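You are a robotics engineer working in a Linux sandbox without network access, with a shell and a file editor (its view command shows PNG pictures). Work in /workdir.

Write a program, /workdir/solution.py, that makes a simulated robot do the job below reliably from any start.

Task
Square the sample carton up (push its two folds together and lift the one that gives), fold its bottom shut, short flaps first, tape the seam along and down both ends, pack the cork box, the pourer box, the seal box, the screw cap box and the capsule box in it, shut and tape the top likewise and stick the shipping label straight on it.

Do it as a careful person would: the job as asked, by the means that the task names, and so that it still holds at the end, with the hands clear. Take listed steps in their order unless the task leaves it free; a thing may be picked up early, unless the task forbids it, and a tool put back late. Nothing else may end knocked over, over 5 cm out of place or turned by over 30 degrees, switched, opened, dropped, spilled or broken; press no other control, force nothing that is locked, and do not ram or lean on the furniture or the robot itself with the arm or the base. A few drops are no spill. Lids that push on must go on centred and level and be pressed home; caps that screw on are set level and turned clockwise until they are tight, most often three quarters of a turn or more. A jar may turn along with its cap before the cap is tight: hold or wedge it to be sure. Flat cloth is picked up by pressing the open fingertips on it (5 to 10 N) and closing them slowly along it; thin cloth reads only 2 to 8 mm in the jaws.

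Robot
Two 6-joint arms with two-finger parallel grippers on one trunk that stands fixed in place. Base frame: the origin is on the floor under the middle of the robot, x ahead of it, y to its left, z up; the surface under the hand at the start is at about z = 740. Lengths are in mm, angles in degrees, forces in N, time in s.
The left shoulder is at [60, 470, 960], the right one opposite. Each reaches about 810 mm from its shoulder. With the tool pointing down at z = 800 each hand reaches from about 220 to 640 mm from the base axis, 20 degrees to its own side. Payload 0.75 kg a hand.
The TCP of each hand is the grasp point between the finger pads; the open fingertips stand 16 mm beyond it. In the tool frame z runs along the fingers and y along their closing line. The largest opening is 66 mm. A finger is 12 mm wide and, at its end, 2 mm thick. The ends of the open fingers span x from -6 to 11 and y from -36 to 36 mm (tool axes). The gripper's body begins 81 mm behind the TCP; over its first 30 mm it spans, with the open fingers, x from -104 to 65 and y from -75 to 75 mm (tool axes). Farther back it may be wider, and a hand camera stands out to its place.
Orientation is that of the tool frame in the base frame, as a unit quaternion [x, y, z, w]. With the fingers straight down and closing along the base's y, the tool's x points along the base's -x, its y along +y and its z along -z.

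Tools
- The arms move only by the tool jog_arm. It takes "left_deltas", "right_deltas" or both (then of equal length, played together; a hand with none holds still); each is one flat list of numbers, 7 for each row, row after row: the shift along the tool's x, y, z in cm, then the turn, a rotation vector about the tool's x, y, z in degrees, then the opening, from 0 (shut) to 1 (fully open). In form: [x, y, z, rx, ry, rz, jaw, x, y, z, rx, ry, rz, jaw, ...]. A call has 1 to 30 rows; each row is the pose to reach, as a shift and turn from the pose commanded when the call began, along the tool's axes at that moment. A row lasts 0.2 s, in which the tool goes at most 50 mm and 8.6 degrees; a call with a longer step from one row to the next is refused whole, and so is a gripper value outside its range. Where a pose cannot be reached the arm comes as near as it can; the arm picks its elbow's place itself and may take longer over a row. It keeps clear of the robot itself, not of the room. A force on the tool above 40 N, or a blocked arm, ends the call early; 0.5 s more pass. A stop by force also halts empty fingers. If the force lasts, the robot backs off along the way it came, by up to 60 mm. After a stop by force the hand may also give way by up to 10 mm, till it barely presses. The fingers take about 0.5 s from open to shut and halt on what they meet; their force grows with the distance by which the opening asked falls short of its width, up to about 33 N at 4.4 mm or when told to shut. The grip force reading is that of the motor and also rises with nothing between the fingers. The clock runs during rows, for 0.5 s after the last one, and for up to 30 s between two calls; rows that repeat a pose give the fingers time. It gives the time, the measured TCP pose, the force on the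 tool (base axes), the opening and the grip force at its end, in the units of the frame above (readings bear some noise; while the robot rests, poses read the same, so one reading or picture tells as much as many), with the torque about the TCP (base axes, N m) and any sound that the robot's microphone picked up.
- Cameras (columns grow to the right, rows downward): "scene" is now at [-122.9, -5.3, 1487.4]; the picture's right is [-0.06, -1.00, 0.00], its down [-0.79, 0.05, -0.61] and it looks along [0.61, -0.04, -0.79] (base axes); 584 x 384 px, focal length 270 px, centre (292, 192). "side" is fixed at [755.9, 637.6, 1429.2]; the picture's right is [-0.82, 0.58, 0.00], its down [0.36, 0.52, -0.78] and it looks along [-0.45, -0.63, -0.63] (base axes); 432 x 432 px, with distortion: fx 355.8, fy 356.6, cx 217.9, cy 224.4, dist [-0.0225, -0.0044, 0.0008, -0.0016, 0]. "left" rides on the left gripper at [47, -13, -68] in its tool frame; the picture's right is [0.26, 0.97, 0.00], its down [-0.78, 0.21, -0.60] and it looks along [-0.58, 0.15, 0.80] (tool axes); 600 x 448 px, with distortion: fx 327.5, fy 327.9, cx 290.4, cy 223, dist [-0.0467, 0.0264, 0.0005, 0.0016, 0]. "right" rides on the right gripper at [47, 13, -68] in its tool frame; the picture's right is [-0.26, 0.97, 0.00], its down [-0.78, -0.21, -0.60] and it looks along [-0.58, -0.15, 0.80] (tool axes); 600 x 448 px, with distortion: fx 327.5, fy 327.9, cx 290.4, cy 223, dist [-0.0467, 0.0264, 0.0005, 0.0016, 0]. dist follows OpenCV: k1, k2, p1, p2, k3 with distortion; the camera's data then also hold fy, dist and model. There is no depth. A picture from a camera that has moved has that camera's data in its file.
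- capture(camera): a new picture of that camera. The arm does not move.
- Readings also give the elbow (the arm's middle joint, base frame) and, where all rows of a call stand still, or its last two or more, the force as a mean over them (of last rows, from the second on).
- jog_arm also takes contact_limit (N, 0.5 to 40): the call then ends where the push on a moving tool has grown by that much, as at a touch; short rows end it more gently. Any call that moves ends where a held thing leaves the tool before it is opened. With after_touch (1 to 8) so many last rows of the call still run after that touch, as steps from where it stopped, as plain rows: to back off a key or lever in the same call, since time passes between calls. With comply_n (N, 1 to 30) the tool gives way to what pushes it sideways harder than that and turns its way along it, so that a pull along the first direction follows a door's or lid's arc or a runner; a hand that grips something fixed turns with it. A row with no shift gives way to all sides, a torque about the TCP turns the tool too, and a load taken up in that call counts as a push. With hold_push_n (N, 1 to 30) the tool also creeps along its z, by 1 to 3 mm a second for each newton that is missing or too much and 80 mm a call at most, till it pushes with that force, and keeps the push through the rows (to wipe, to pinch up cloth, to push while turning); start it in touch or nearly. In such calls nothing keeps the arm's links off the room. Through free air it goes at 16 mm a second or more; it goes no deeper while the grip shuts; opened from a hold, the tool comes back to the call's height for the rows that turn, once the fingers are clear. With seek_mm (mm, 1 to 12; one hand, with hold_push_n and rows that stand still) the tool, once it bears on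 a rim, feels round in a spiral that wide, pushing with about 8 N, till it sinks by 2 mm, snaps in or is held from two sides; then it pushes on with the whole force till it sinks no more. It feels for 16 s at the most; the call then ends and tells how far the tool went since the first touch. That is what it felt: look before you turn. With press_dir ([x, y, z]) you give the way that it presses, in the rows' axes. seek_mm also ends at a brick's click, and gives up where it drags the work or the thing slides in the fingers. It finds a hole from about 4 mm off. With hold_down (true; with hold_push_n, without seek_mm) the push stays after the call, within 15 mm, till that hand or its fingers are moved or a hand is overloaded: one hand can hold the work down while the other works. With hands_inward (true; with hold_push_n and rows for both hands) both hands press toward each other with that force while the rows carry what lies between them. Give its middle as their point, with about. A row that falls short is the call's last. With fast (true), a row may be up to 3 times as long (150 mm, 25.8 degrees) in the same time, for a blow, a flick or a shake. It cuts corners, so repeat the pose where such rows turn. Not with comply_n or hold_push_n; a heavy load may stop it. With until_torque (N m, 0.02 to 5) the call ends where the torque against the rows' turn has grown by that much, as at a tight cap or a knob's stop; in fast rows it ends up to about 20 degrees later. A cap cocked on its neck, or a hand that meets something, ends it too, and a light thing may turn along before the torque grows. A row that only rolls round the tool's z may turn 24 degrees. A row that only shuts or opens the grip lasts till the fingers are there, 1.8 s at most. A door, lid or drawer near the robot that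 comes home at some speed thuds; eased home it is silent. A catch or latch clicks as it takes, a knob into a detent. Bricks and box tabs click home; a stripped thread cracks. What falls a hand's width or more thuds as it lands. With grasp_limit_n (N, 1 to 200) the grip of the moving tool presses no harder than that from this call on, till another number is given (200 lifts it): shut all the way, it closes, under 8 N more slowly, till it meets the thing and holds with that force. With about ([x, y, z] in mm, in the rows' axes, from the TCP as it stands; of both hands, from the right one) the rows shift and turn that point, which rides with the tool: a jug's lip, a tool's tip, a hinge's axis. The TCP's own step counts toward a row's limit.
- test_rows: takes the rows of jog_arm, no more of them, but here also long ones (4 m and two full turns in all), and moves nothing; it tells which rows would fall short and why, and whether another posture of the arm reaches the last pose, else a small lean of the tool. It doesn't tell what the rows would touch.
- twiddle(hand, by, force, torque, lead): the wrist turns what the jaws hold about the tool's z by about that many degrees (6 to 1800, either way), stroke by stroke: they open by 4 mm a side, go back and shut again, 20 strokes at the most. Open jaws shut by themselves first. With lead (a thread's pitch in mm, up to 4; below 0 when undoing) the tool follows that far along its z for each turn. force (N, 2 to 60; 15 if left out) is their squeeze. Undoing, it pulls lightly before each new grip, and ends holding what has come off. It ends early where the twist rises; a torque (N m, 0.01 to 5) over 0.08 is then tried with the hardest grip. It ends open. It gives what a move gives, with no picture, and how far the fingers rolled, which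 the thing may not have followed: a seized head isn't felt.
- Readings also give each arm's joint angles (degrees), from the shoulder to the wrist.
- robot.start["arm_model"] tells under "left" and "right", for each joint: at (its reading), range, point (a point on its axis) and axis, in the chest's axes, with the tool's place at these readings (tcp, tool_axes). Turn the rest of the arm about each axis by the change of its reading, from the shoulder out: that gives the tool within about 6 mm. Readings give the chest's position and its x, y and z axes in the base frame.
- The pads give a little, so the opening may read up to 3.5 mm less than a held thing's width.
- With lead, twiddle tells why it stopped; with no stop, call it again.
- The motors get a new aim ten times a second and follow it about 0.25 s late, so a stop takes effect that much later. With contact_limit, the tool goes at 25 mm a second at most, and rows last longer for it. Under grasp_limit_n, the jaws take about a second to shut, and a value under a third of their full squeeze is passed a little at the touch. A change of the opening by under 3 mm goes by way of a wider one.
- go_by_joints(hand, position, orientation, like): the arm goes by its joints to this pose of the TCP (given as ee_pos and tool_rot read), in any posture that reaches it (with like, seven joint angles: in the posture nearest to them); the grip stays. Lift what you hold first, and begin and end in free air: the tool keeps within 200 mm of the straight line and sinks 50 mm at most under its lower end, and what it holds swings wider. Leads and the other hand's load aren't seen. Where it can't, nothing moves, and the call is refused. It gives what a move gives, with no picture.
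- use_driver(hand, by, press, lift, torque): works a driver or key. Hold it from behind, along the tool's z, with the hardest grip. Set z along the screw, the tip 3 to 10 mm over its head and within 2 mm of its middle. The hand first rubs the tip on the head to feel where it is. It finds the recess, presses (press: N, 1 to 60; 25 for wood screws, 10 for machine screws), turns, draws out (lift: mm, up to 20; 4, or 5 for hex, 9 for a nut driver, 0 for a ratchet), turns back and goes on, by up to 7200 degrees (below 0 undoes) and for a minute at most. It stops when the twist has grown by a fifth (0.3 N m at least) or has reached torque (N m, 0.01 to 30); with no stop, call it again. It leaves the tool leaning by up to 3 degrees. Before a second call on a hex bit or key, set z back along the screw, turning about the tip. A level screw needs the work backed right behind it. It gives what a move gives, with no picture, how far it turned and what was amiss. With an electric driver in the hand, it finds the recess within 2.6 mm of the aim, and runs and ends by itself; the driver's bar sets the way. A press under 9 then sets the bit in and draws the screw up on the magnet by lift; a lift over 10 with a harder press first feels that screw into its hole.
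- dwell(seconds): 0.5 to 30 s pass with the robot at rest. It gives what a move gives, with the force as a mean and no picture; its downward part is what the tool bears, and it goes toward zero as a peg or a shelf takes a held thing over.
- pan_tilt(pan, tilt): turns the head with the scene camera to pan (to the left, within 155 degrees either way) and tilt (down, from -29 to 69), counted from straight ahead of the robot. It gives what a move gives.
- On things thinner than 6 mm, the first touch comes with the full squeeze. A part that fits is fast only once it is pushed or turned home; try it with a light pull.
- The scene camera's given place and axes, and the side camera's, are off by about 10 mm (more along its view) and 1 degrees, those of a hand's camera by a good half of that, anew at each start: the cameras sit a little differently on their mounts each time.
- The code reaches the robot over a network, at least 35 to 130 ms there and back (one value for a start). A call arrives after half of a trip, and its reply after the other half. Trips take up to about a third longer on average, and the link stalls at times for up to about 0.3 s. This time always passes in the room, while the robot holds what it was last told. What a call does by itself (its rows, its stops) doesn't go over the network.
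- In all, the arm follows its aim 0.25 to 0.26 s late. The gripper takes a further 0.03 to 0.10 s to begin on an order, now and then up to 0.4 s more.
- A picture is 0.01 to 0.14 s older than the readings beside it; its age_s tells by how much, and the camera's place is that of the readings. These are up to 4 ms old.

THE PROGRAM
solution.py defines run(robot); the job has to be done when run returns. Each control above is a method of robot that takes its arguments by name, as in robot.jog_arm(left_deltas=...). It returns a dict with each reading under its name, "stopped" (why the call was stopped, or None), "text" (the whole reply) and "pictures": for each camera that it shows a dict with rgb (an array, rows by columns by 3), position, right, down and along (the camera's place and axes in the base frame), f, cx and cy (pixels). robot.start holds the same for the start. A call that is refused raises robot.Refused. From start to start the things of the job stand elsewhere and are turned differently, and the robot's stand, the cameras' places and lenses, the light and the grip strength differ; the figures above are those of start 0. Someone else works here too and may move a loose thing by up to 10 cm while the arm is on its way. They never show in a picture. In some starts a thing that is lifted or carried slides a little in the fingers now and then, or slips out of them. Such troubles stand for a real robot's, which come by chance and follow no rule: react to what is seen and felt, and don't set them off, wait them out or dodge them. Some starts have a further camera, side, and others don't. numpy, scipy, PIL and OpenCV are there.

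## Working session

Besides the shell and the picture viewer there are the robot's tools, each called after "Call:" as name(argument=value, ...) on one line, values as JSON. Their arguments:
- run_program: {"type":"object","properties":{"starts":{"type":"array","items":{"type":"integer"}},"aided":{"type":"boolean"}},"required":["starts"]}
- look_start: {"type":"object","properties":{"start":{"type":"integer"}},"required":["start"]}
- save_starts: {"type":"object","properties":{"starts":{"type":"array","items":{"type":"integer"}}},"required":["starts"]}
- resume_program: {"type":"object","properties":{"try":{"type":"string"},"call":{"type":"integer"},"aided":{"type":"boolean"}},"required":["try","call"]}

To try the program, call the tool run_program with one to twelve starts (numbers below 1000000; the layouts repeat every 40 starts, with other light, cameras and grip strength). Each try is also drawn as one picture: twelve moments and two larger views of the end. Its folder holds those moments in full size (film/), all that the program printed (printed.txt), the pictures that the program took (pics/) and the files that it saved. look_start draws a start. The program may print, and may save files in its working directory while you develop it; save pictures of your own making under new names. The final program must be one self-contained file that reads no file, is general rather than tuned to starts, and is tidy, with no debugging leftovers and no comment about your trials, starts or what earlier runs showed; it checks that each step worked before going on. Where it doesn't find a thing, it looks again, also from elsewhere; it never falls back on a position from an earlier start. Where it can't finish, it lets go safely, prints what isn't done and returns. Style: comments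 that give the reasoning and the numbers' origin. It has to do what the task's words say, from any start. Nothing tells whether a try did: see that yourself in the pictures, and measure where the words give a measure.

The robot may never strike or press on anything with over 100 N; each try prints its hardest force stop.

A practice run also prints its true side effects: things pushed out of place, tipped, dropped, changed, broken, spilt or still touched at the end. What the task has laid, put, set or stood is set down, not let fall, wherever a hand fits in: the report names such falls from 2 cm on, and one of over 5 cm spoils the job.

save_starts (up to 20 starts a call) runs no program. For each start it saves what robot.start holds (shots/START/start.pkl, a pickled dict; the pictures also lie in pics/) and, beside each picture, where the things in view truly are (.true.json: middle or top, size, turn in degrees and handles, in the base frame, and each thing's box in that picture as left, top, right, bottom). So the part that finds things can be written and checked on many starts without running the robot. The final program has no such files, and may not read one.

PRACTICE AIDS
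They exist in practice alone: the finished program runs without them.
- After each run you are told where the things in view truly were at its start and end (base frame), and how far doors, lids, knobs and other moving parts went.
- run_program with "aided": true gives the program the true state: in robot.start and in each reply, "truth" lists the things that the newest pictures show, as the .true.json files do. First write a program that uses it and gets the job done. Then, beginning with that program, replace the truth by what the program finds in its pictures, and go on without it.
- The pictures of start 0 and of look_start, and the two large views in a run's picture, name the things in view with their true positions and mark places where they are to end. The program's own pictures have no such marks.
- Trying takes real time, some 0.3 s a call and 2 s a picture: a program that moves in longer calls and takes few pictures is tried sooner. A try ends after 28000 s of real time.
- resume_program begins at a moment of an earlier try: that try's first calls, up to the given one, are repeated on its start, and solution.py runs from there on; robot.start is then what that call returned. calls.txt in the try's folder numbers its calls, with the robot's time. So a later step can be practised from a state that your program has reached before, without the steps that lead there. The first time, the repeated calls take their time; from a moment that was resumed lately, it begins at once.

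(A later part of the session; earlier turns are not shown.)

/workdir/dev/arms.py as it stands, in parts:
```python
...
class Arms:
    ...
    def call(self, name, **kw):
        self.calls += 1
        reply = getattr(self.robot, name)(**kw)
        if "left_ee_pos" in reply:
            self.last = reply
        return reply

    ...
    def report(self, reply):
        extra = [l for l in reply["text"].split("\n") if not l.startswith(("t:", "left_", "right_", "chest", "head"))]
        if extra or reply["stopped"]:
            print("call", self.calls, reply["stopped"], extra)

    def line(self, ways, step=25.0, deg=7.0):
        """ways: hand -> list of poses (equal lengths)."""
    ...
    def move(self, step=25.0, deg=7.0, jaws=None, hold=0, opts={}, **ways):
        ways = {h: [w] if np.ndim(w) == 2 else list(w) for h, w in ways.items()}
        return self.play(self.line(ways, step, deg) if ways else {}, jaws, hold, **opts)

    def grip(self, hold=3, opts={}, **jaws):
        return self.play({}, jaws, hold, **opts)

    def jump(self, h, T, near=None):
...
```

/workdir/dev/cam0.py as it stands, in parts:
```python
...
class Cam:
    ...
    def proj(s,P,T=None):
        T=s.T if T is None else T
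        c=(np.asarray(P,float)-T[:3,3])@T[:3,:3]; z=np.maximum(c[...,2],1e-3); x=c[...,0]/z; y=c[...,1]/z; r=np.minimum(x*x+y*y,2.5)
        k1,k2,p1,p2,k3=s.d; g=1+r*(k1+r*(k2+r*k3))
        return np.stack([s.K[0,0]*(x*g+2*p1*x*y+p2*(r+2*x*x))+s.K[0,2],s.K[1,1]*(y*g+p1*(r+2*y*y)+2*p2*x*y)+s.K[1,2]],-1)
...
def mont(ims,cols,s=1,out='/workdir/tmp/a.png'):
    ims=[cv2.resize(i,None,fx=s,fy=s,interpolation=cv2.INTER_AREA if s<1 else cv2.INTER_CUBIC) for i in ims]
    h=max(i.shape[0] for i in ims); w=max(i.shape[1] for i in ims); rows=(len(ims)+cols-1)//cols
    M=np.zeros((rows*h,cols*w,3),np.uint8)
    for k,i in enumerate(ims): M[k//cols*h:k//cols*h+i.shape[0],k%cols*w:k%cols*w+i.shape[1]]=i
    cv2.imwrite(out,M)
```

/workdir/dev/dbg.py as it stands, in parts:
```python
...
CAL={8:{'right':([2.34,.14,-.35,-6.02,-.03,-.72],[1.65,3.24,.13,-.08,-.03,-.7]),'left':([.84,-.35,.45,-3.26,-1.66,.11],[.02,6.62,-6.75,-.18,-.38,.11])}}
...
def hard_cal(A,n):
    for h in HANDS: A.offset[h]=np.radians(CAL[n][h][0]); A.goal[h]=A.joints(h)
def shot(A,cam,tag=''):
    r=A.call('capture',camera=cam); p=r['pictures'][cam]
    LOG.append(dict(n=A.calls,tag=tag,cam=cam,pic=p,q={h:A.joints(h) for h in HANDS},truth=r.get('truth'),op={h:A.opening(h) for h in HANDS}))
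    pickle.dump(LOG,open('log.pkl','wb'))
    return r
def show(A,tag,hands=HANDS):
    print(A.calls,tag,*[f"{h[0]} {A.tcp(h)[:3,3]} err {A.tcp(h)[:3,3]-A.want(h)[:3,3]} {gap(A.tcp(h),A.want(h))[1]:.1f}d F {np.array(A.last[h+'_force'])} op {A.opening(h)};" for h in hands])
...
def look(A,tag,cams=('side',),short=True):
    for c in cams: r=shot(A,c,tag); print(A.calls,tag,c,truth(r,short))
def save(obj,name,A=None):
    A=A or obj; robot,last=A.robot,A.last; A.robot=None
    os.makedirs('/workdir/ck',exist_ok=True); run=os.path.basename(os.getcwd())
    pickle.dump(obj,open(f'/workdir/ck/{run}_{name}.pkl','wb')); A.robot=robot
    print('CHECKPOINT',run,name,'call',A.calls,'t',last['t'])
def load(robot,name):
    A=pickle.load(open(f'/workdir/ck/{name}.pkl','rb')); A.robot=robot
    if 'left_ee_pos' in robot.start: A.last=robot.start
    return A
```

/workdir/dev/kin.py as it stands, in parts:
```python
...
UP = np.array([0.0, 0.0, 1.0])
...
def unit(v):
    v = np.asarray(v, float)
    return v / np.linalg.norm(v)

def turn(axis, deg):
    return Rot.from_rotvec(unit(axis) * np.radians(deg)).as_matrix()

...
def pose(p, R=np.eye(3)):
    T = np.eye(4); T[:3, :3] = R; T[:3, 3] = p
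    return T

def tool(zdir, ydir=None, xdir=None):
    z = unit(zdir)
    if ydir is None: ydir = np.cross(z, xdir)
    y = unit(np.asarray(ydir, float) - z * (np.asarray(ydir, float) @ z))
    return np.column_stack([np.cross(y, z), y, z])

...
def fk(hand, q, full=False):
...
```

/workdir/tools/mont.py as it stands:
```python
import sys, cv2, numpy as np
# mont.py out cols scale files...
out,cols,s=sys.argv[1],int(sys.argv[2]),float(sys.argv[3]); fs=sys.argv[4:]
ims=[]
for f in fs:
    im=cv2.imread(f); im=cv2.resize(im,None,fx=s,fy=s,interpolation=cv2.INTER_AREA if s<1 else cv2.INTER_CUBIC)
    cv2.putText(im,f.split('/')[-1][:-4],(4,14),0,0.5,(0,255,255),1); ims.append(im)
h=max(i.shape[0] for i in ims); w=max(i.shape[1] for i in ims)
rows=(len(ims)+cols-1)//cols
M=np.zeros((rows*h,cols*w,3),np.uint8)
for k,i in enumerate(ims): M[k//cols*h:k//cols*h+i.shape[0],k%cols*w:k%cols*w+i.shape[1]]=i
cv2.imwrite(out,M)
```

Call:
run_program(starts=[8], aided=true)

```text
start 8: the program ran to its end; ended at 29 s after 30 calls; force stops 0; side effects: sample carton left is still touched; picture: runs/005_start8/film.png
truly, at the start (base frame, mm): sample carton middle [445.0, -165.0, 742.0], turned -90.0 degrees; cork box middle [326.0, 32.0, 759.0], turned -162.0 degrees; sample carton inside top [400.0, -165.0, 828.0], turned -90.0 degrees; pourer box middle [420.0, 50.0, 760.0], turned -93.0 degrees; seal box middle [342.0, 160.0, 757.0], turned -141.0 degrees; screw cap box middle [372.0, 253.0, 758.0], turned -11.0 degrees; capsule box middle [498.0, 204.0, 760.0], turned -21.0 degrees; shipping label middle [605.0, 60.0, 815.0], turned -90.0 degrees; sample carton left bottom flap middle [355.0, -130.0, 749.0], turned to 0.0 degrees (shut 90.0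, open 0.0); sample carton front bottom flap middle [351.0, -165.0, 742.0], turned to 0.0 degrees (shut 90.0, open 0.0); sample carton left wall middle [445.0, -130.0, 749.0], turned to 2.0 degrees (shut 90.0, open 0.0); sample carton left top flap middle [535.0, -130.0, 749.0], turned to 0.0 degrees (shut 90.0, open 0.0); sample carton back bottom flap middle [351.0, -335.0, 752.0], turned to 0.0 degrees (shut 90.0, open 0.0); sample carton front top flap middle [539.0, -165.0, 742.0], turned to 0.0 degrees (shut 90.0, open 0.0); sample carton back wall middle [445.0, -335.0, 752.0], turned to 178.0 degrees (shut 90.0, open 0.0); sample carton right bottom flap middle [355.0, -370.0, 745.0], turned to -0.0 degrees (shut 90.0, open 0.0)
truly, at the end (base frame, mm): sample carton middle [445.0, -159.0, 742.0], turned -90.0 degrees; cork box middle [326.0, 32.0, 759.0], turned -162.0 degrees; sample carton inside top [401.0, -159.0, 828.0], turned -90.0 degrees; pourer box middle [477.0, 47.0, 760.0], turned -96.0 degrees; seal box middle [342.0, 160.0, 757.0], turned -141.0 degrees; screw cap box middle [372.0, 253.0, 758.0], turned -11.0 degrees; capsule box middle [498.0, 204.0, 760.0], turned -21.0 degrees; shipping label middle [605.0, 60.0, 815.0], turned -90.0 degrees; sample carton left wall middle [446.0, -124.0, 749.0], turned to 2.0 degrees (shut 90.0, open 0.0); sample carton left bottom flap middle [356.0, -124.0, 749.0], turned to 0.0 degrees (shut 90.0, open 0.0); sample carton left top flap middle [535.0, -124.0, 749.0], turned to 0.0 degrees (shut 90.0, open 0.0); sample carton front bottom flap middle [352.0, -159.0, 742.0], turned to 0.0 degrees (shut 90.0, open 0.0); sample carton front top flap middle [539.0, -159.0, 742.0], turned to 0.0 degrees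 (shut 90.0, open 0.0); sample carton right wall middle [445.0, -364.0, 745.0], turned to 2.0 degrees (shut 90.0, open 0.0); sample carton back wall middle [445.0, -329.0, 752.0], turned to 178.0 degrees (shut 90.0, open 0.0); sample carton right bottom flap middle [355.0, -364.0, 745.0], turned to -0.0 degrees (shut 90.0, open 0.0)
truly, parts that move: sample carton left bottom flap turns from 90 (shut) to 0 (open) degrees: 0 at the start, 0 to 0 on the way, 0 at the end; sample carton front bottom flap turns from 90 (shut) to 0 (open) degrees: 0 at the start, 0 to 0 on the way, 0 at the end; sample carton left wall turns from 90 (shut) to 0 (open) degrees: 2 at the start, 2 to 2 on the way, 2 at the end; sample carton left top flap turns from 90 (shut) to 0 (open) degrees: 0 at the start, 0 to 0 on the way, 0 at the end; sample carton back bottom flap turns from 90 (shut) to 0 (open) degrees: 0 at the start, 0 to 0 on the way, 0 at the end; sample carton front top flap turns from 90 (shut) to 0 (open) degrees: 0 at the start, 0 to 0 on the way, 0 at the end; sample carton back wall turns from 90 (shut) to 0 (open) degrees: 178 at the start, 178 to 178 on the way, 178 at the end; sample carton right bottom flap turns from 90 (shut) to 0 (open) degrees: -0 at the start, -0 to -0 on the way, -0 at the end
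f=0 rbf=-0 bw=178 ltf=0 rtf=-0
CHECKPOINT 005_start8 pushed call 14 t 13.1
call 15 None ["right joints allow a turn about the tool's z of: [300.0, -50.0]"]
15 th10 l [444.2 -36.6 761.3] err [-0.8 -1.8  2.6] 0.5d F [-10.5  11.2   4.2] op 32.9; r [ 443.6 -450.3  785.7] err [-1.4  0.1 -1.4] 0.3d F [ 5.4 -1.7 -5.3] op 32.9;
16 th10 side C [445.0, -158.0, 742.0] yaw -90.0 tilt 0 lw=2 rw=2 lbf=0 bw=178 rbf=-0 ltf=0 rtf=-0 fbf=0
call 17 None ["right joints allow a turn about the tool's z of: [290.0, -50.0]"]
17 th20 l [444.4 -36.8 761.3] err [-0.6 -2.   2.6] 0.6d F [-8.7 10.1  5.2] op 33.2; r [ 444.3 -444.4  813.9] err [-0.7 -0.5 -0.1] 0.1d F [ 5.3 -1.1 -5.9] op 32.9;
18 th20 side C [445.0, -158.0, 742.0] yaw -90.0 tilt 0 lw=2 rw=2 lbf=0 ltf=0 bw=178 rbf=-0 rtf=-0 fbf=0
call 19 None ["right joints allow a turn about the tool's z of: [290.0, -60.0]"]
19 th35 l [444.4 -36.7 761.2] err [-0.6 -1.9  2.5] 0.5d F [-8.4  8.8  4.8] op 33.2; r [ 444.3 -425.7  851.8] err [-0.7 -0.1  0.8] 0.3d F [ 1.6  0.4 -4.1] op 32.9;
20 th35 side C [445.0, -159.0, 742.0] yaw -90.0 tilt 0 lw=2 rw=2 lbf=0 ltf=0 bw=178 rbf=-0 rtf=-0 fbf=0
call 21 None ["right joints allow a turn about the tool's z of: [280.0, -60.0]"]
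21 th50 l [444.4 -36.8 761.2] err [-0.6 -2.   2.5] 0.5d F [-7.1  8.5  3.6] op 33.2; r [ 444.9 -398.6  882.7] err [-0.1 -0.5  0.8] 0.4d F [ 1.4 -0.2 -5.4] op 32.9;
22 th50 side C [445.0, -159.0, 742.0] yaw -90.0 tilt 0 lw=2 lbf=0 ltf=0 rw=2 bw=178 fbf=0 rbf=-0 rtf=-0
call 23 None ["right joints allow a turn about the tool's z of: [270.0, -70.0]"]
23 th70 l [444.5 -36.8 761.2] err [-0.5 -2.1  2.5] 0.4d F [-7.1  7.8  5.4] op 33.2; r [ 444.4 -350.3  909.3] err [-0.6  0.3 -0.4] 0.4d F [ 1.   0.  -5.1] op 32.9;
24 th70 side C [445.0, -159.0, 742.0] yaw -90.0 tilt 0 lw=2 lbf=0 ltf=0 fbf=0 bw=178 rw=2 bbf=0 btf=0
call 25 None ["right joints allow a turn about the tool's z of: [260.0, -80.0]"]
25 th90 l [444.7 -37.1 761.3] err [-0.3 -2.3  2.5] 0.5d F [-6.4  7.1  4.8] op 33.2; r [ 443.8 -295.6  919. ] err [-1.2  0.6 -0.3] 0.3d F [-6.3 -2.5  1.2] op 32.9;
26 th90 side C [445.0, -159.0, 742.0] yaw -90.0 tilt 0 lw=2 lbf=0 ltf=0 fbf=0 bw=178 rw=2 bbf=0 btf=0
CHECKPOINT 005_start8 up call 26 t 23.3
call 27 None ["right joints allow a turn about the tool's z of: [280.0, -70.0]"]
29 released side C [445.0, -159.0, 742.0] yaw -90.0 tilt 0 lw=2 lbf=0 ltf=0 fbf=0 rw=2 bw=178 rbf=-0 rtf=-0
30 released scene C [445.0, -159.0, 742.0] yaw -90.0 tilt 0 lw=2 lbf=0 ltf=0 fbf=0 rw=2 bw=178 rbf=-0 rtf=-0
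```

```bash
cd /workdir; sed -i 's/("t:", "left_", "right_", "chest", "head")/("t:", "left", "right_", "right joints", "chest", "head")/; s/"left", "right_"/"left_", "left joints", "right_"/' dev/arms.py; R=runs/005_start8; grep -v "^call" $R/printed.txt | head -17 | cut -c1-200; ls $R/pics | grep png | tr '\n' ' '; python3 tools/mont.py tmp/a.png 3 0.85 $(ls $R/pics/*.png | sed -n 5,10p)
```

```text
left 1 [array([-50.,  53.,  70., -17.,  28.,  50.]), array([ -50.,   53.,   70.,  163.,  -28., -130.])]
left -1 [array([ -50.,   53.,   70.,  -17.,   28., -130.]), array([-50.,  53.,  70., 163., -28.,  50.])]
right 1 [array([ -13.,   34.,  109.,   35.,   49., -130.]), array([ -13.,   34.,  109., -145.,  -49.,   50.])]
right -1 [array([-13.,  34., 109.,  35.,  49.,  50.]), array([ -13.,   34.,  109., -145.,  -49., -130.])]
2 above l [445.2 -16.4 874.7] err [0.2 0.3 1. ] 0.1d F [-7.4  7.6  0.9] op 66.0; r [ 444.3 -476.4  873. ] err [-0.7  0.7 -1.3] 0.2d F [ 2.2 -0.5  2.2] op 66.0;
3 low l [445.2 -19.  784.4] err [0.2 1.8 0.7] 0.2d F [-7.1  8.1  3.5] op 32.9; r [ 444.9 -477.   785. ] err [-0.1  0.1  0.7] 0.4d F [ 1.3 -1.   3.7] op 32.9;
4 settled l [445.6 -20.6 783.5] err [ 0.6  0.2 -0.2] 0.2d F [-9.1 10.3  3.5] op 32.9; r [ 444.7 -477.   784.8] err [-0.3  0.2  0.5] 0.3d F [ 1.5 -0.7  2.5] op 32.9;
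5 z12 l [444.8 -24.2 774.7] err [-0.2 -3.4  5. ] 0.8d F [-7.4  7.5  6.4] op 32.9; r [ 443.5 -476.3  770.6] err [-1.5  0.9  0.3] 0.1d F [-2.2  0.2  3.7] op 32.9;
6 z8 l [444.5 -25.9 772.6] err [-0.5 -5.1  6.9] 1.0d F [-6.3  5.8  5.7] op 32.9; r [ 442.7 -476.1  766.2] err [-2.3  1.  -0.1] 0.3d F [-3.1  0.8  2.8] op 32.9;
7 z4 l [444.6 -27.2 770.8] err [-0.4 -6.5  9.1] 1.6d F [-7.6  6.9  8.1] op 33.2; r [ 441.6 -475.6  761.1] err [-3.4  1.6 -1.2] 0.6d F [-5.7  1.5  3.5] op 32.9;
8 z0 l [444.1 -28.9 768.6] err [-0.9 -8.2 10.9] 1.9d F [-6.2  4.8  9. ] op 32.9; r [ 443.6 -476.2  758.6] err [-1.4  1.   0.3] 0.4d F [-7.6  1.6  6.5] op 32.5;
9 down side C [445.0, -165.0, 742.0] yaw -90.0 tilt 0 lw=2 lbf=0 rbf=-0 bw=178 ltf=0 bbf=0 fbf=0
10 down left C [445.0, -165.0, 742.0] yaw -90.0 tilt 0 lw=2 lbf=0 rbf=-0 bw=178 ltf=0 bbf=0 fbf=0
11 down right C [445.0, -165.0, 742.0] yaw -90.0 tilt 0 lw=2 rw=2 lbf=0 rbf=-0 bw=178 ltf=0 rtf=-0
12 pushed l [444.1 -36.5 761.2] err [-0.9 -1.7  2.5] 0.6d F [-11.   10.7   4.8] op 32.9; r [ 444.2 -458.7  758.9] err [-0.8 -2.6 -0.4] 0.1d F [ 8.6 -3.5 -5.6] op 32.9;
13 pushed side C [445.0, -158.0, 742.0] yaw -90.0 tilt 0 lw=2 rw=2 lbf=0 rbf=-0 bw=178 ltf=0 rtf=-0
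14 pushed right C [445.0, -158.0, 742.0] yaw -90.0 tilt 0 lw=2 rw=2 lbf=0 rbf=-0 bw=178 ltf=0 rtf=-0
000_left.png 000_right.png 000_scene.png 000_side.png 011_side.png 012_left.png 013_right.png 015_side.png 016_right.png 018_side.png 021_side.png 023_side.png 025_side.png 028_side.png 030_side.png 034_side.png 035_scene.png 
```

View /workdir/tmp/a.png

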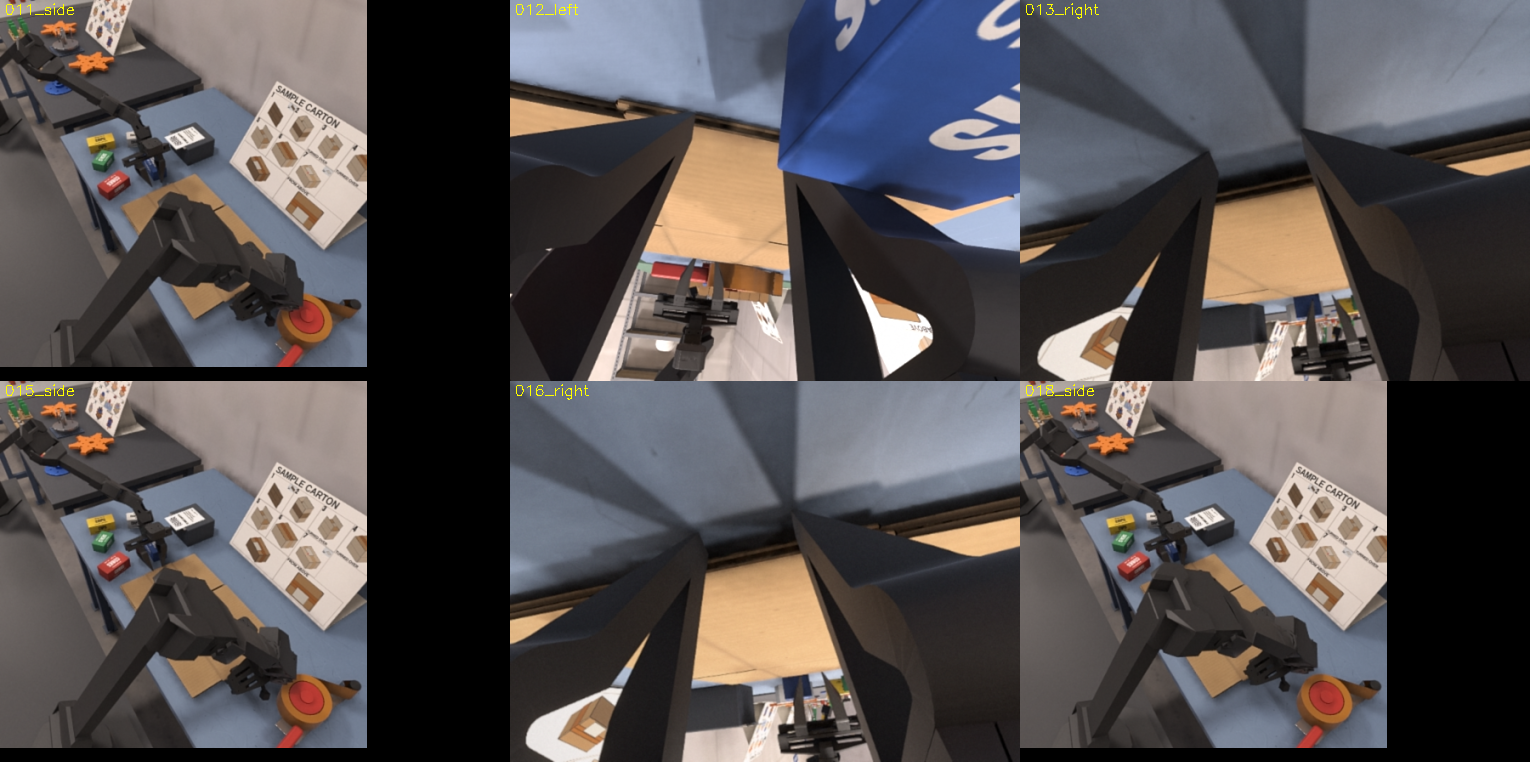

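```bash
cd /workdir; cat > solution.py <<'E'
import sys; sys.path.insert(0,'/workdir/dev')
from dbg import *
def run(robot):
    A=Arms(robot); hard_cal(A,8)
    def viewer(cam,look,y):
        R=tool(look,y)@turn([0,1,0],15); return pose(np.array(cam)-R@[47,-13,-68],R)
    A.jump('left',viewer([380,190,1010],[0,-1,0],[1,0,0]))
    for roll,j in ((0,0),(90,0),(90,1),(-90,1)):
        A.jump('right',pose([380,-130,930],tool([0,0,-1],turn(UP,roll)@[0,1,0]))); A.grip(right=j); shot(A,'left')
    # gun
    for tgt,cam in (([500,-600,770],[470,-600,1050]),([560,-590,770],[560,-590,950]),([400,-620,770],[400,-620,1000])):
        R=tool(np.array(tgt)-cam,[0,1,0])@turn([0,1,0],15)
        A.jump('right',pose(np.array(cam)-R@[47,13,-68],R)); r=shot(A,'right')
    print([t for t in r['truth'] if 'gun' in t['name']])
    for tgt,cam in (([500,-600,770],[500,-380,860]),([480,-600,770],[420,-800,900])):
        R=tool(np.array(tgt)-cam,xdir=[0,0,-1])@turn([0,1,0],15)
        try: A.jump('right',pose(np.array(cam)-R@[47,13,-68],R)); r=shot(A,'right')
        except Exception as e: print(e)
E
cat > tools/vw.py <<'E'
import sys,pickle; sys.path[:0]=['/workdir/dev']
from cam0 import *
from dbg import CAL
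def camof(d,n=8):
    c=Cam(d['pic']); h=d['cam']
    if h in('left','right'):
        off,m=CAL[n][h]; M=np.linalg.inv(fk(h,d['q'][h]-np.radians(off)))@c.T
        c.T=fk(h,d['q'][h])@pose(m[:3],Rot.from_rotvec(np.radians(m[3:])).as_matrix())@M
    return c
def rectify(c,O,ex,ey,xr,yr,s=3,grid=20):
    X,Y=np.meshgrid(np.arange(xr[0],xr[1],1/s),np.arange(yr[0],yr[1],1/s)); p=c.proj(O+X[...,None]*ex+Y[...,None]*ey).astype(np.float32)
    im=cv2.remap(np.ascontiguousarray(c.rgb[:,:,::-1]),p[...,0],p[...,1],cv2.INTER_CUBIC); im=(255*(im/255.)**0.7).astype(np.uint8); g=im.copy()
    for x in range(int(np.ceil(xr[0]/grid))*grid,xr[1],grid): cv2.line(g,(int((x-xr[0])*s),0),(int((x-xr[0])*s),5000),(0,255,0),1); cv2.putText(im,str(x),(int((x-xr[0])*s)+1,12),0,0.38,(0,0,255),1)
    for y in range(int(np.ceil(yr[0]/grid))*grid,yr[1],grid): cv2.line(g,(0,int((y-yr[0])*s)),(5000,int((y-yr[0])*s)),(0,255,0),1); cv2.putText(im,str(y),(0,int((y-yr[0])*s)-2),0,0.38,(0,0,255),1)
    return cv2.addWeighted(im,0.75,g,0.25,0)
E
```

```text
(no output)
```

Call:
run_program(starts=[8])

```text
start 8: the program crashed; ended at 24 s after 19 calls; force stops 0; side effects: none; picture: runs/006_start8/film.png
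truly, at the start (base frame, mm): sample carton middle [445.0, -165.0, 742.0], turned -90.0 degrees; cork box middle [326.0, 32.0, 759.0], turned -162.0 degrees; sample carton inside top [400.0, -165.0, 828.0], turned -90.0 degrees; pourer box middle [420.0, 50.0, 760.0], turned -93.0 degrees; seal box middle [342.0, 160.0, 757.0], turned -141.0 degrees; screw cap box middle [372.0, 253.0, 758.0], turned -11.0 degrees; capsule box middle [498.0, 204.0, 760.0], turned -21.0 degrees; shipping label middle [605.0, 60.0, 815.0], turned -90.0 degrees; sample carton left bottom flap middle [355.0, -130.0, 749.0], turned to 0.0 degrees (shut 90.0, open 0.0); sample carton front bottom flap middle [351.0, -165.0, 742.0], turned to 0.0 degrees (shut 90.0, open 0.0); sample carton left wall middle [445.0, -130.0, 749.0], turned to 2.0 degrees (shut 90.0, open 0.0); sample carton left top flap middle [535.0, -130.0, 749.0], turned to 0.0 degrees (shut 90.0, open 0.0); sample carton back bottom flap middle [351.0, -335.0, 752.0], turned to 0.0 degrees (shut 90.0, open 0.0); sample carton front top flap middle [539.0, -165.0, 742.0], turned to 0.0 degrees (shut 90.0, open 0.0); sample carton back wall middle [445.0, -335.0, 752.0], turned to 178.0 degrees (shut 90.0, open 0.0); sample carton right bottom flap middle [355.0, -370.0, 745.0], turned to -0.0 degrees (shut 90.0, open 0.0)
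truly, at the end (base frame, mm): cork box middle [326.0, 32.0, 759.0], turned -162.0 degrees; sample carton inside top [400.0, -165.0, 828.0], turned -90.0 degrees; pourer box middle [420.0, 50.0, 760.0], turned -93.0 degrees; seal box middle [342.0, 160.0, 757.0], turned -141.0 degrees; screw cap box middle [372.0, 253.0, 758.0], turned -11.0 degrees; capsule box middle [498.0, 204.0, 760.0], turned -21.0 degrees; shipping label middle [605.0, 60.0, 815.0], turned -90.0 degrees; red tape gun middle [474.0, -606.0, 769.0], turned 10.0 degrees; sample carton right wall middle [445.0, -370.0, 745.0], turned to 2.0 degrees (shut 90.0, open 0.0); sample carton right bottom flap middle [355.0, -370.0, 745.0], turned to -0.0 degrees (shut 90.0, open 0.0); sample carton back wall middle [445.0, -335.0, 752.0], turned to 178.0 degrees (shut 90.0, open 0.0); sample carton back bottom flap middle [351.0, -335.0, 752.0], turned to 0.0 degrees (shut 90.0, open 0.0); sample carton back top flap middle [539.0, -335.0, 752.0], turned to 0.0 degrees (shut 90.0, open 0.0); label feeder middle [631.0, 60.0, 777.0], turned -90.0 degrees; sample carton left bottom flap middle [355.0, -130.0, 749.0], turned to 0.0 degrees (shut 90.0, open 0.0); sample carton left wall middle [445.0, -130.0, 749.0], turned to 2.0 degrees (shut 90.0, open 0.0)
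truly, parts that move: sample carton left bottom flap turns from 90 (shut) to 0 (open) degrees: 0 at the start, 0 to 0 on the way, 0 at the end; sample carton front bottom flap turns from 90 (shut) to 0 (open) degrees: 0 at the start, 0 to 0 on the way, 0 at the end; sample carton left wall turns from 90 (shut) to 0 (open) degrees: 2 at the start, 2 to 2 on the way, 2 at the end; sample carton left top flap turns from 90 (shut) to 0 (open) degrees: 0 at the start, 0 to 0 on the way, 0 at the end; sample carton back bottom flap turns from 90 (shut) to 0 (open) degrees: 0 at the start, 0 to 0 on the way, 0 at the end; sample carton front top flap turns from 90 (shut) to 0 (open) degrees: 0 at the start, 0 to 0 on the way, 0 at the end; sample carton back wall turns from 90 (shut) to 0 (open) degrees: 178 at the start, 178 to 178 on the way, 178 at the end; sample carton right bottom flap turns from 90 (shut) to 0 (open) degrees: -0 at the start, -0 to -0 on the way, -0 at the end
Traceback (most recent call last):
  File "solution.py", line 14, in run
    print([t for t in r['truth'] if 'gun' in t['name']])
                      ~^^^^^^^^^
KeyError: 'truth'
```

```bash
cd /workdir; python3 - <<'E'
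import sys; sys.path[:0]=['tools','dev']
from vw import *
L=pickle.load(open('runs/006_start8/log.pkl','rb'))
ims=[]
for d,ax in zip(L[:3],(0,1,1)):
    T=fk('right',d['q']['right']); ims.append(rectify(camof(d),T[:3,3],T[:3,ax],T[:3,2],(-120,100),(-190,30),2.4))
mont(ims,3)
F=lambda d,z,xr,yr,s: rectify(camof(d),np.array([474,-606,z]),rz(np.radians(10))[:,0],-rz(np.radians(10))[:,1],xr,yr,s)
mont([F(L[4],794,(-20,170),(-80,80),3.4),F(L[5],794,(-20,170),(-80,80),3.4),F(L[6],782,(-170,20),(-80,80),3.4),F(L[6],743,(-170,20),(-80,80),3.4)],2,out='tmp/b.png')
E
```

```text
(no output)
```

View /workdir/tmp/a.png

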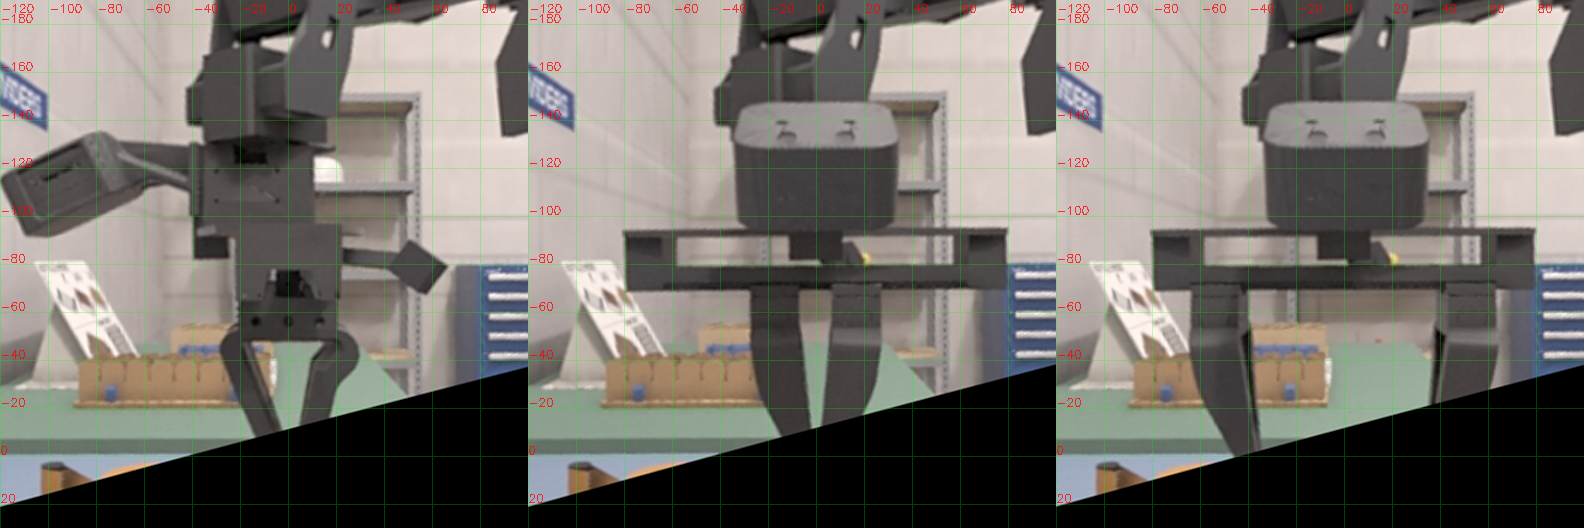

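View /workdir/tmp/b.png

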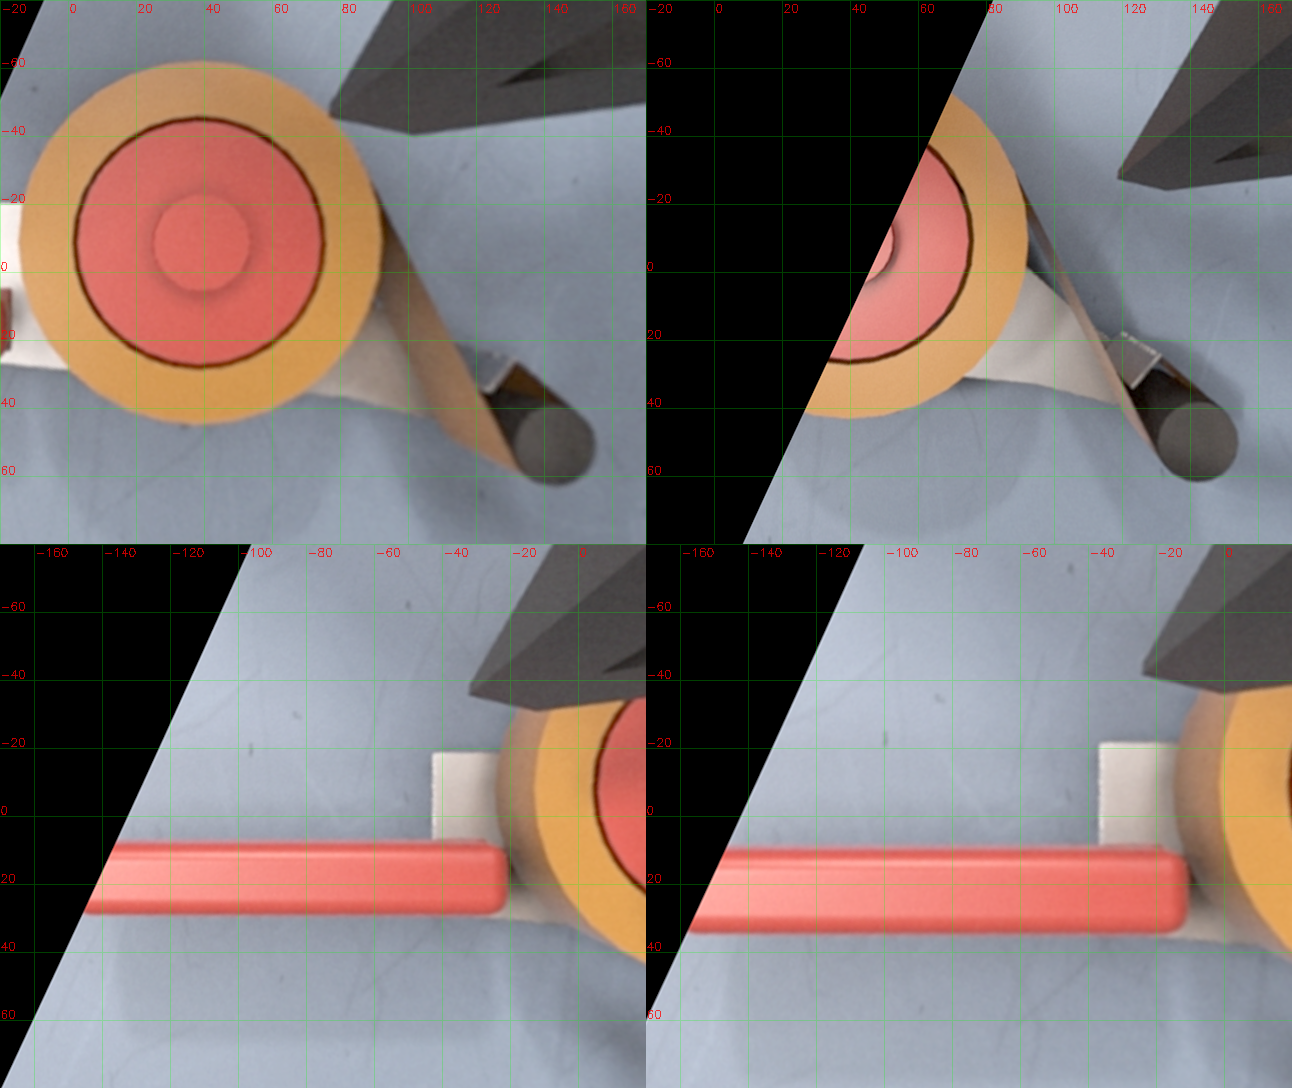

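```bash
cd /workdir
cat > solution.py <<'E'
import sys; sys.path.insert(0,'/workdir/dev')
from dbg import *
def run(robot):
    A=Arms(robot); hard_cal(A,8)
    W=lambda u,v,z: np.array([445+v,-165-u,740+z])
    tip=lambda p,R: pose(np.array(p)-16*R[:,2],R)
    RR=tool([0,0.7,-1],[1,0,0]); RL=tool([0.25,-0.35,-1],[1,0.3,0])
    A.jump('left',tip(W(-128,-25,120),RL)); A.jump('right',tip(W(302,-10,120),RR))
    A.move(left=tip(W(-128,-25,30),RL),right=tip(W(302,-10,30),RR),jaws={'left':0,'right':0.7}); show(A,'low')
    A.move(left=tip(W(-128,-25,2),RL),right=tip(W(302,-10,3),RR),step=8); show(A,'down')
    for s in (6,12,18):
        A.move(left=tip(W(-128+s/2,-25,1),RL),right=tip(W(292-s,-10,3),RR),step=5); show(A,'pushed')
    look(A,'pushed')
    save(A,'pushed')
    for th in (10,20,35,50,70,90):
        t=np.radians(th); c=np.array([170*np.cos(t)+240,170*np.sin(t)]); p=c-unit(c)*15
        A.move(right=tip(W(p[0]-120,-10,p[1]-2),RR),step=10); show(A,'th%d'%th)
        look(A,'th%d'%th)
    save(A,'up')
    A.move(right=tip(W(220,0,165),RR),step=15); A.call('dwell',seconds=2); look(A,'released',('side','scene'))
E
```

```text
(no output)
```

Call:
run_program(starts=[8], aided=true)

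```text
start 8: the program ran to its end; ended at 25 s after 24 calls; force stops 0; side effects: sample carton left is still touched; picture: runs/007_start8/film.png
truly, at the start (base frame, mm): sample carton middle [445.0, -165.0, 742.0], turned -90.0 degrees; cork box middle [326.0, 32.0, 759.0], turned -162.0 degrees; sample carton inside top [400.0, -165.0, 828.0], turned -90.0 degrees; pourer box middle [420.0, 50.0, 760.0], turned -93.0 degrees; seal box middle [342.0, 160.0, 757.0], turned -141.0 degrees; screw cap box middle [372.0, 253.0, 758.0], turned -11.0 degrees; capsule box middle [498.0, 204.0, 760.0], turned -21.0 degrees; shipping label middle [605.0, 60.0, 815.0], turned -90.0 degrees; sample carton left bottom flap middle [355.0, -130.0, 749.0], turned to 0.0 degrees (shut 90.0, open 0.0); sample carton front bottom flap middle [351.0, -165.0, 742.0], turned to 0.0 degrees (shut 90.0, open 0.0); sample carton left wall middle [445.0, -130.0, 749.0], turned to 2.0 degrees (shut 90.0, open 0.0); sample carton left top flap middle [535.0, -130.0, 749.0], turned to 0.0 degrees (shut 90.0, open 0.0); sample carton back bottom flap middle [351.0, -335.0, 752.0], turned to 0.0 degrees (shut 90.0, open 0.0); sample carton front top flap middle [539.0, -165.0, 742.0], turned to 0.0 degrees (shut 90.0, open 0.0); sample carton back wall middle [445.0, -335.0, 752.0], turned to 178.0 degrees (shut 90.0, open 0.0); sample carton right bottom flap middle [355.0, -370.0, 745.0], turned to -0.0 degrees (shut 90.0, open 0.0)
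truly, at the end (base frame, mm): sample carton middle [450.0, -166.0, 742.0], turned -90.0 degrees; cork box middle [326.0, 32.0, 759.0], turned -162.0 degrees; sample carton inside top [405.0, -166.0, 829.0], turned -90.0 degrees; pourer box middle [420.0, 50.0, 760.0], turned -93.0 degrees; seal box middle [342.0, 160.0, 757.0], turned -141.0 degrees; screw cap box middle [372.0, 253.0, 758.0], turned -11.0 degrees; capsule box middle [498.0, 204.0, 760.0], turned -21.0 degrees; shipping label middle [605.0, 60.0, 815.0], turned -90.0 degrees; sample carton left wall middle [450.0, -131.0, 749.0], turned to 2.0 degrees (shut 90.0, open 0.0); sample carton left bottom flap middle [360.0, -131.0, 749.0], turned to 0.0 degrees (shut 90.0, open 0.0); sample carton front bottom flap middle [356.0, -166.0, 742.0], turned to 0.0 degrees (shut 90.0, open 0.0); sample carton left top flap middle [540.0, -132.0, 749.0], turned to 0.0 degrees (shut 90.0, open 0.0); sample carton right wall middle [449.0, -371.0, 745.0], turned to 2.0 degrees (shut 90.0, open 0.0); sample carton back wall middle [449.0, -336.0, 752.0], turned to 178.0 degrees (shut 90.0, open 0.0); sample carton right bottom flap middle [359.0, -371.0, 745.0], turned to 0.0 degrees (shut 90.0, open 0.0); sample carton back bottom flap middle [355.0, -336.0, 752.0], turned to 0.0 degrees (shut 90.0, open 0.0)
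truly, parts that move: sample carton left bottom flap turns from 90 (shut) to 0 (open) degrees: 0 at the start, 0 to 0 on the way, 0 at the end; sample carton front bottom flap turns from 90 (shut) to 0 (open) degrees: 0 at the start, 0 to 0 on the way, 0 at the end; sample carton left wall turns from 90 (shut) to 0 (open) degrees: 2 at the start, 2 to 2 on the way, 2 at the end; sample carton left top flap turns from 90 (shut) to 0 (open) degrees: 0 at the start, 0 to 0 on the way, 0 at the end; sample carton back bottom flap turns from 90 (shut) to 0 (open) degrees: 0 at the start, 0 to 0 on the way, 0 at the end; sample carton front top flap turns from 90 (shut) to 0 (open) degrees: 0 at the start, 0 to 0 on the way, 0 at the end; sample carton back wall turns from 90 (shut) to 0 (open) degrees: 178 at the start, 178 to 178 on the way, 178 at the end; sample carton right bottom flap turns from 90 (shut) to 0 (open) degrees: -0 at the start, -0 to -0 on the way, 0 at the end
.  -0.9  8.4] 1.1d F [-10.3   3.5  19.9] op 45.9;
5 pushed l [416.7 -33.  756.7] err [0.4 1.9 1. ] 0.1d F [-7.9 11.6  2.6] op 0.0; r [ 436.6 -462.9  760.6] err [ 1.6 -2.7  4.5] 0.7d F [ 3.3 -3.3 -1.3] op 45.9;
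6 pushed l [419.8 -33.1 757.3] err [3.5 4.8 1.6] 0.3d F [-9.4 16.2  6. ] op 0.0; r [ 436.  -462.9  759.4] err [ 1.  -8.7  3.3] 0.9d F [ 4.1 -7.6  2.3] op 46.5;
7 pushed l [424.1 -33.4 757.3] err [7.8 7.5 1.6] 0.5d F [-10.6  19.1   7.2] op 0.0; r [ 435.9 -462.9  759.5] err [  0.9 -14.7   3.4] 1.4d F [  2.  -10.1   3.2] op 46.5;
8 pushed side C [453.0, -160.0, 745.0] yaw -92.0 tilt 2 lw=2 lbf=0 rbf=0 bw=178 fbf=0 ltf=0 bbf=0
CHECKPOINT 007_start8 pushed call 8 t 10.3
9 th10 l [418.3 -38.2 756.8] err [2.  2.7 1.1] 0.4d F [-6.4 10.1  5.1] op 0.0; r [ 433.9 -446.1  778.5] err [-1.1  0.6 -1.1] 0.2d F [ 6.2 -1.2 -5.9] op 45.9;
10 th10 side C [450.0, -165.0, 742.0] yaw -90.0 tilt 0 lw=2 lbf=0 rbf=0 bw=178 bbf=0 fbf=0 ltf=0 btf=0
11 th20 l [418.4 -38.6 756.8] err [2.1 2.2 1.1] 0.3d F [-5.6  9.1  4. ] op 0.0; r [ 433.7 -439.3  806.6] err [-1.3 -0.2 -0.5] 0.1d F [ 7.4 -2.4 -4.4] op 45.9;
12 th20 side C [450.0, -165.0, 742.0] yaw -90.0 tilt 0 lw=2 lbf=0 rbf=0 bw=178 bbf=0 fbf=0 ltf=0 btf=0
13 th35 l [418.5 -38.7 756.5] err [2.1 2.2 0.8] 0.3d F [-6.7  9.3  3.9] op 0.0; r [ 434.3 -420.7  844.4] err [-0.7 -1.7 -0.5] 0.3d F [ 5.2 -1.8 -4.2] op 45.9;
14 th35 side C [450.0, -165.0, 742.0] yaw -90.0 tilt 0 lw=2 lbf=0 rw=2 bw=178 rbf=0 fbf=0 bbf=0 ltf=0
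15 th50 l [418.7 -39.2 756.6] err [2.4 1.7 0.9] 0.2d F [-5.4  8.3  4.4] op 0.0; r [ 434.5 -389.2  876.1] err [-0.5  0.2  0. ] 0.3d F [ 0.   0.6 -6.2] op 45.9;
16 th50 side C [450.0, -165.0, 742.0] yaw -90.0 tilt 0 lw=2 lbf=0 rw=2 bw=178 fbf=0 rbf=0 ltf=0 bbf=0
17 th70 l [418.7 -39.3 756.6] err [2.4 1.6 0.9] 0.2d F [-5.1  7.3  4.1] op 0.0; r [ 435.4 -339.8  904. ] err [ 0.4 -0.7  0.3] 0.4d F [ 0.7  0.  -5. ] op 45.9;
18 th70 side C [450.0, -165.0, 742.0] yaw -90.0 tilt 0 lw=2 lbf=0 fbf=0 bw=178 ltf=0 rw=2 bbf=0 rbf=0
19 th90 l [418.6 -39.7 756.6] err [2.2 1.2 0.9] 0.3d F [-3.1  6.3  3.4] op 0.0; r [ 435.  -281.   913.3] err [-0.   1.   0.9] 0.2d F [-7.4 -1.4  1.3] op 45.9;
20 th90 side C [450.0, -166.0, 742.0] yaw -90.0 tilt 0 lw=2 lbf=0 fbf=0 ltf=0 bw=178 ftf=0 bbf=0 rw=2
CHECKPOINT 007_start8 up call 20 t 20.2
23 released side C [450.0, -166.0, 742.0] yaw -90.0 tilt 0 lw=2 lbf=0 fbf=0 ltf=0 rw=2 bw=178 ftf=0 rbf=0
24 released scene C [450.0, -166.0, 742.0] yaw -90.0 tilt 0 lw=2 lbf=0 fbf=0 ltf=0 rw=2 bw=178 ftf=0 rbf=0
```

```bash
cd /workdir; cat > solution.py <<'E'
import sys; sys.path.insert(0,'/workdir/dev')
from dbg import *
def run(robot):
    A=Arms(robot); hard_cal(A,8)
    W=lambda u,v,z: np.array([445+v,-165-u,740+z])
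    tip=lambda p,R,y=0: pose(np.array(p)-16*R[:,2]-y*R[:,1],R)
    RR=lambda t: tool([0,np.sin(np.radians(t)),-np.cos(np.radians(t))],[0,1,0]); RL=tool([0.25,-0.35,-1],[1,0.3,0])
    A.jump('left',tip(W(-128,-20,120),RL)); A.jump('right',tip(W(300,-20,120),RR(25),-33))
    A.move(left=tip(W(-128,-20,30),RL),right=tip(W(300,-20,30),RR(25),-33),jaws={'left':0}); show(A,'low')
    A.move(left=tip(W(-128,-20,1),RL),right=tip(W(300,-20,1),RR(25),-33),step=8); show(A,'down')
    A.move(left=tip(W(-124,-20,0),RL),right=tip(W(280,-20,1),RR(25),-33),step=5); show(A,'pushed')
    look(A,'pushed',('right',))
    for th in (5,10,20,35,50,70,90):
        t=np.radians(th); c=np.array([170*np.cos(t)+240,170*np.sin(t)]); p=c-unit(c)*9-min(th/30,1)*15*np.array([np.cos(t),np.sin(t)])
        A.move(right=tip(W(p[0]-120,-20,p[1]),RR(25+min(th,50)*0.6),-33),step=10); show(A,'th%d'%th)
        look(A,'th%d'%th,('side',) if th>20 else ('right',))
    save(A,'up')
    A.move(right=tip(W(240,-20,165),RR(55),-33),step=15); A.call('dwell',seconds=2); look(A,'released',('side','scene'))
E
```

```text
(no output)
```

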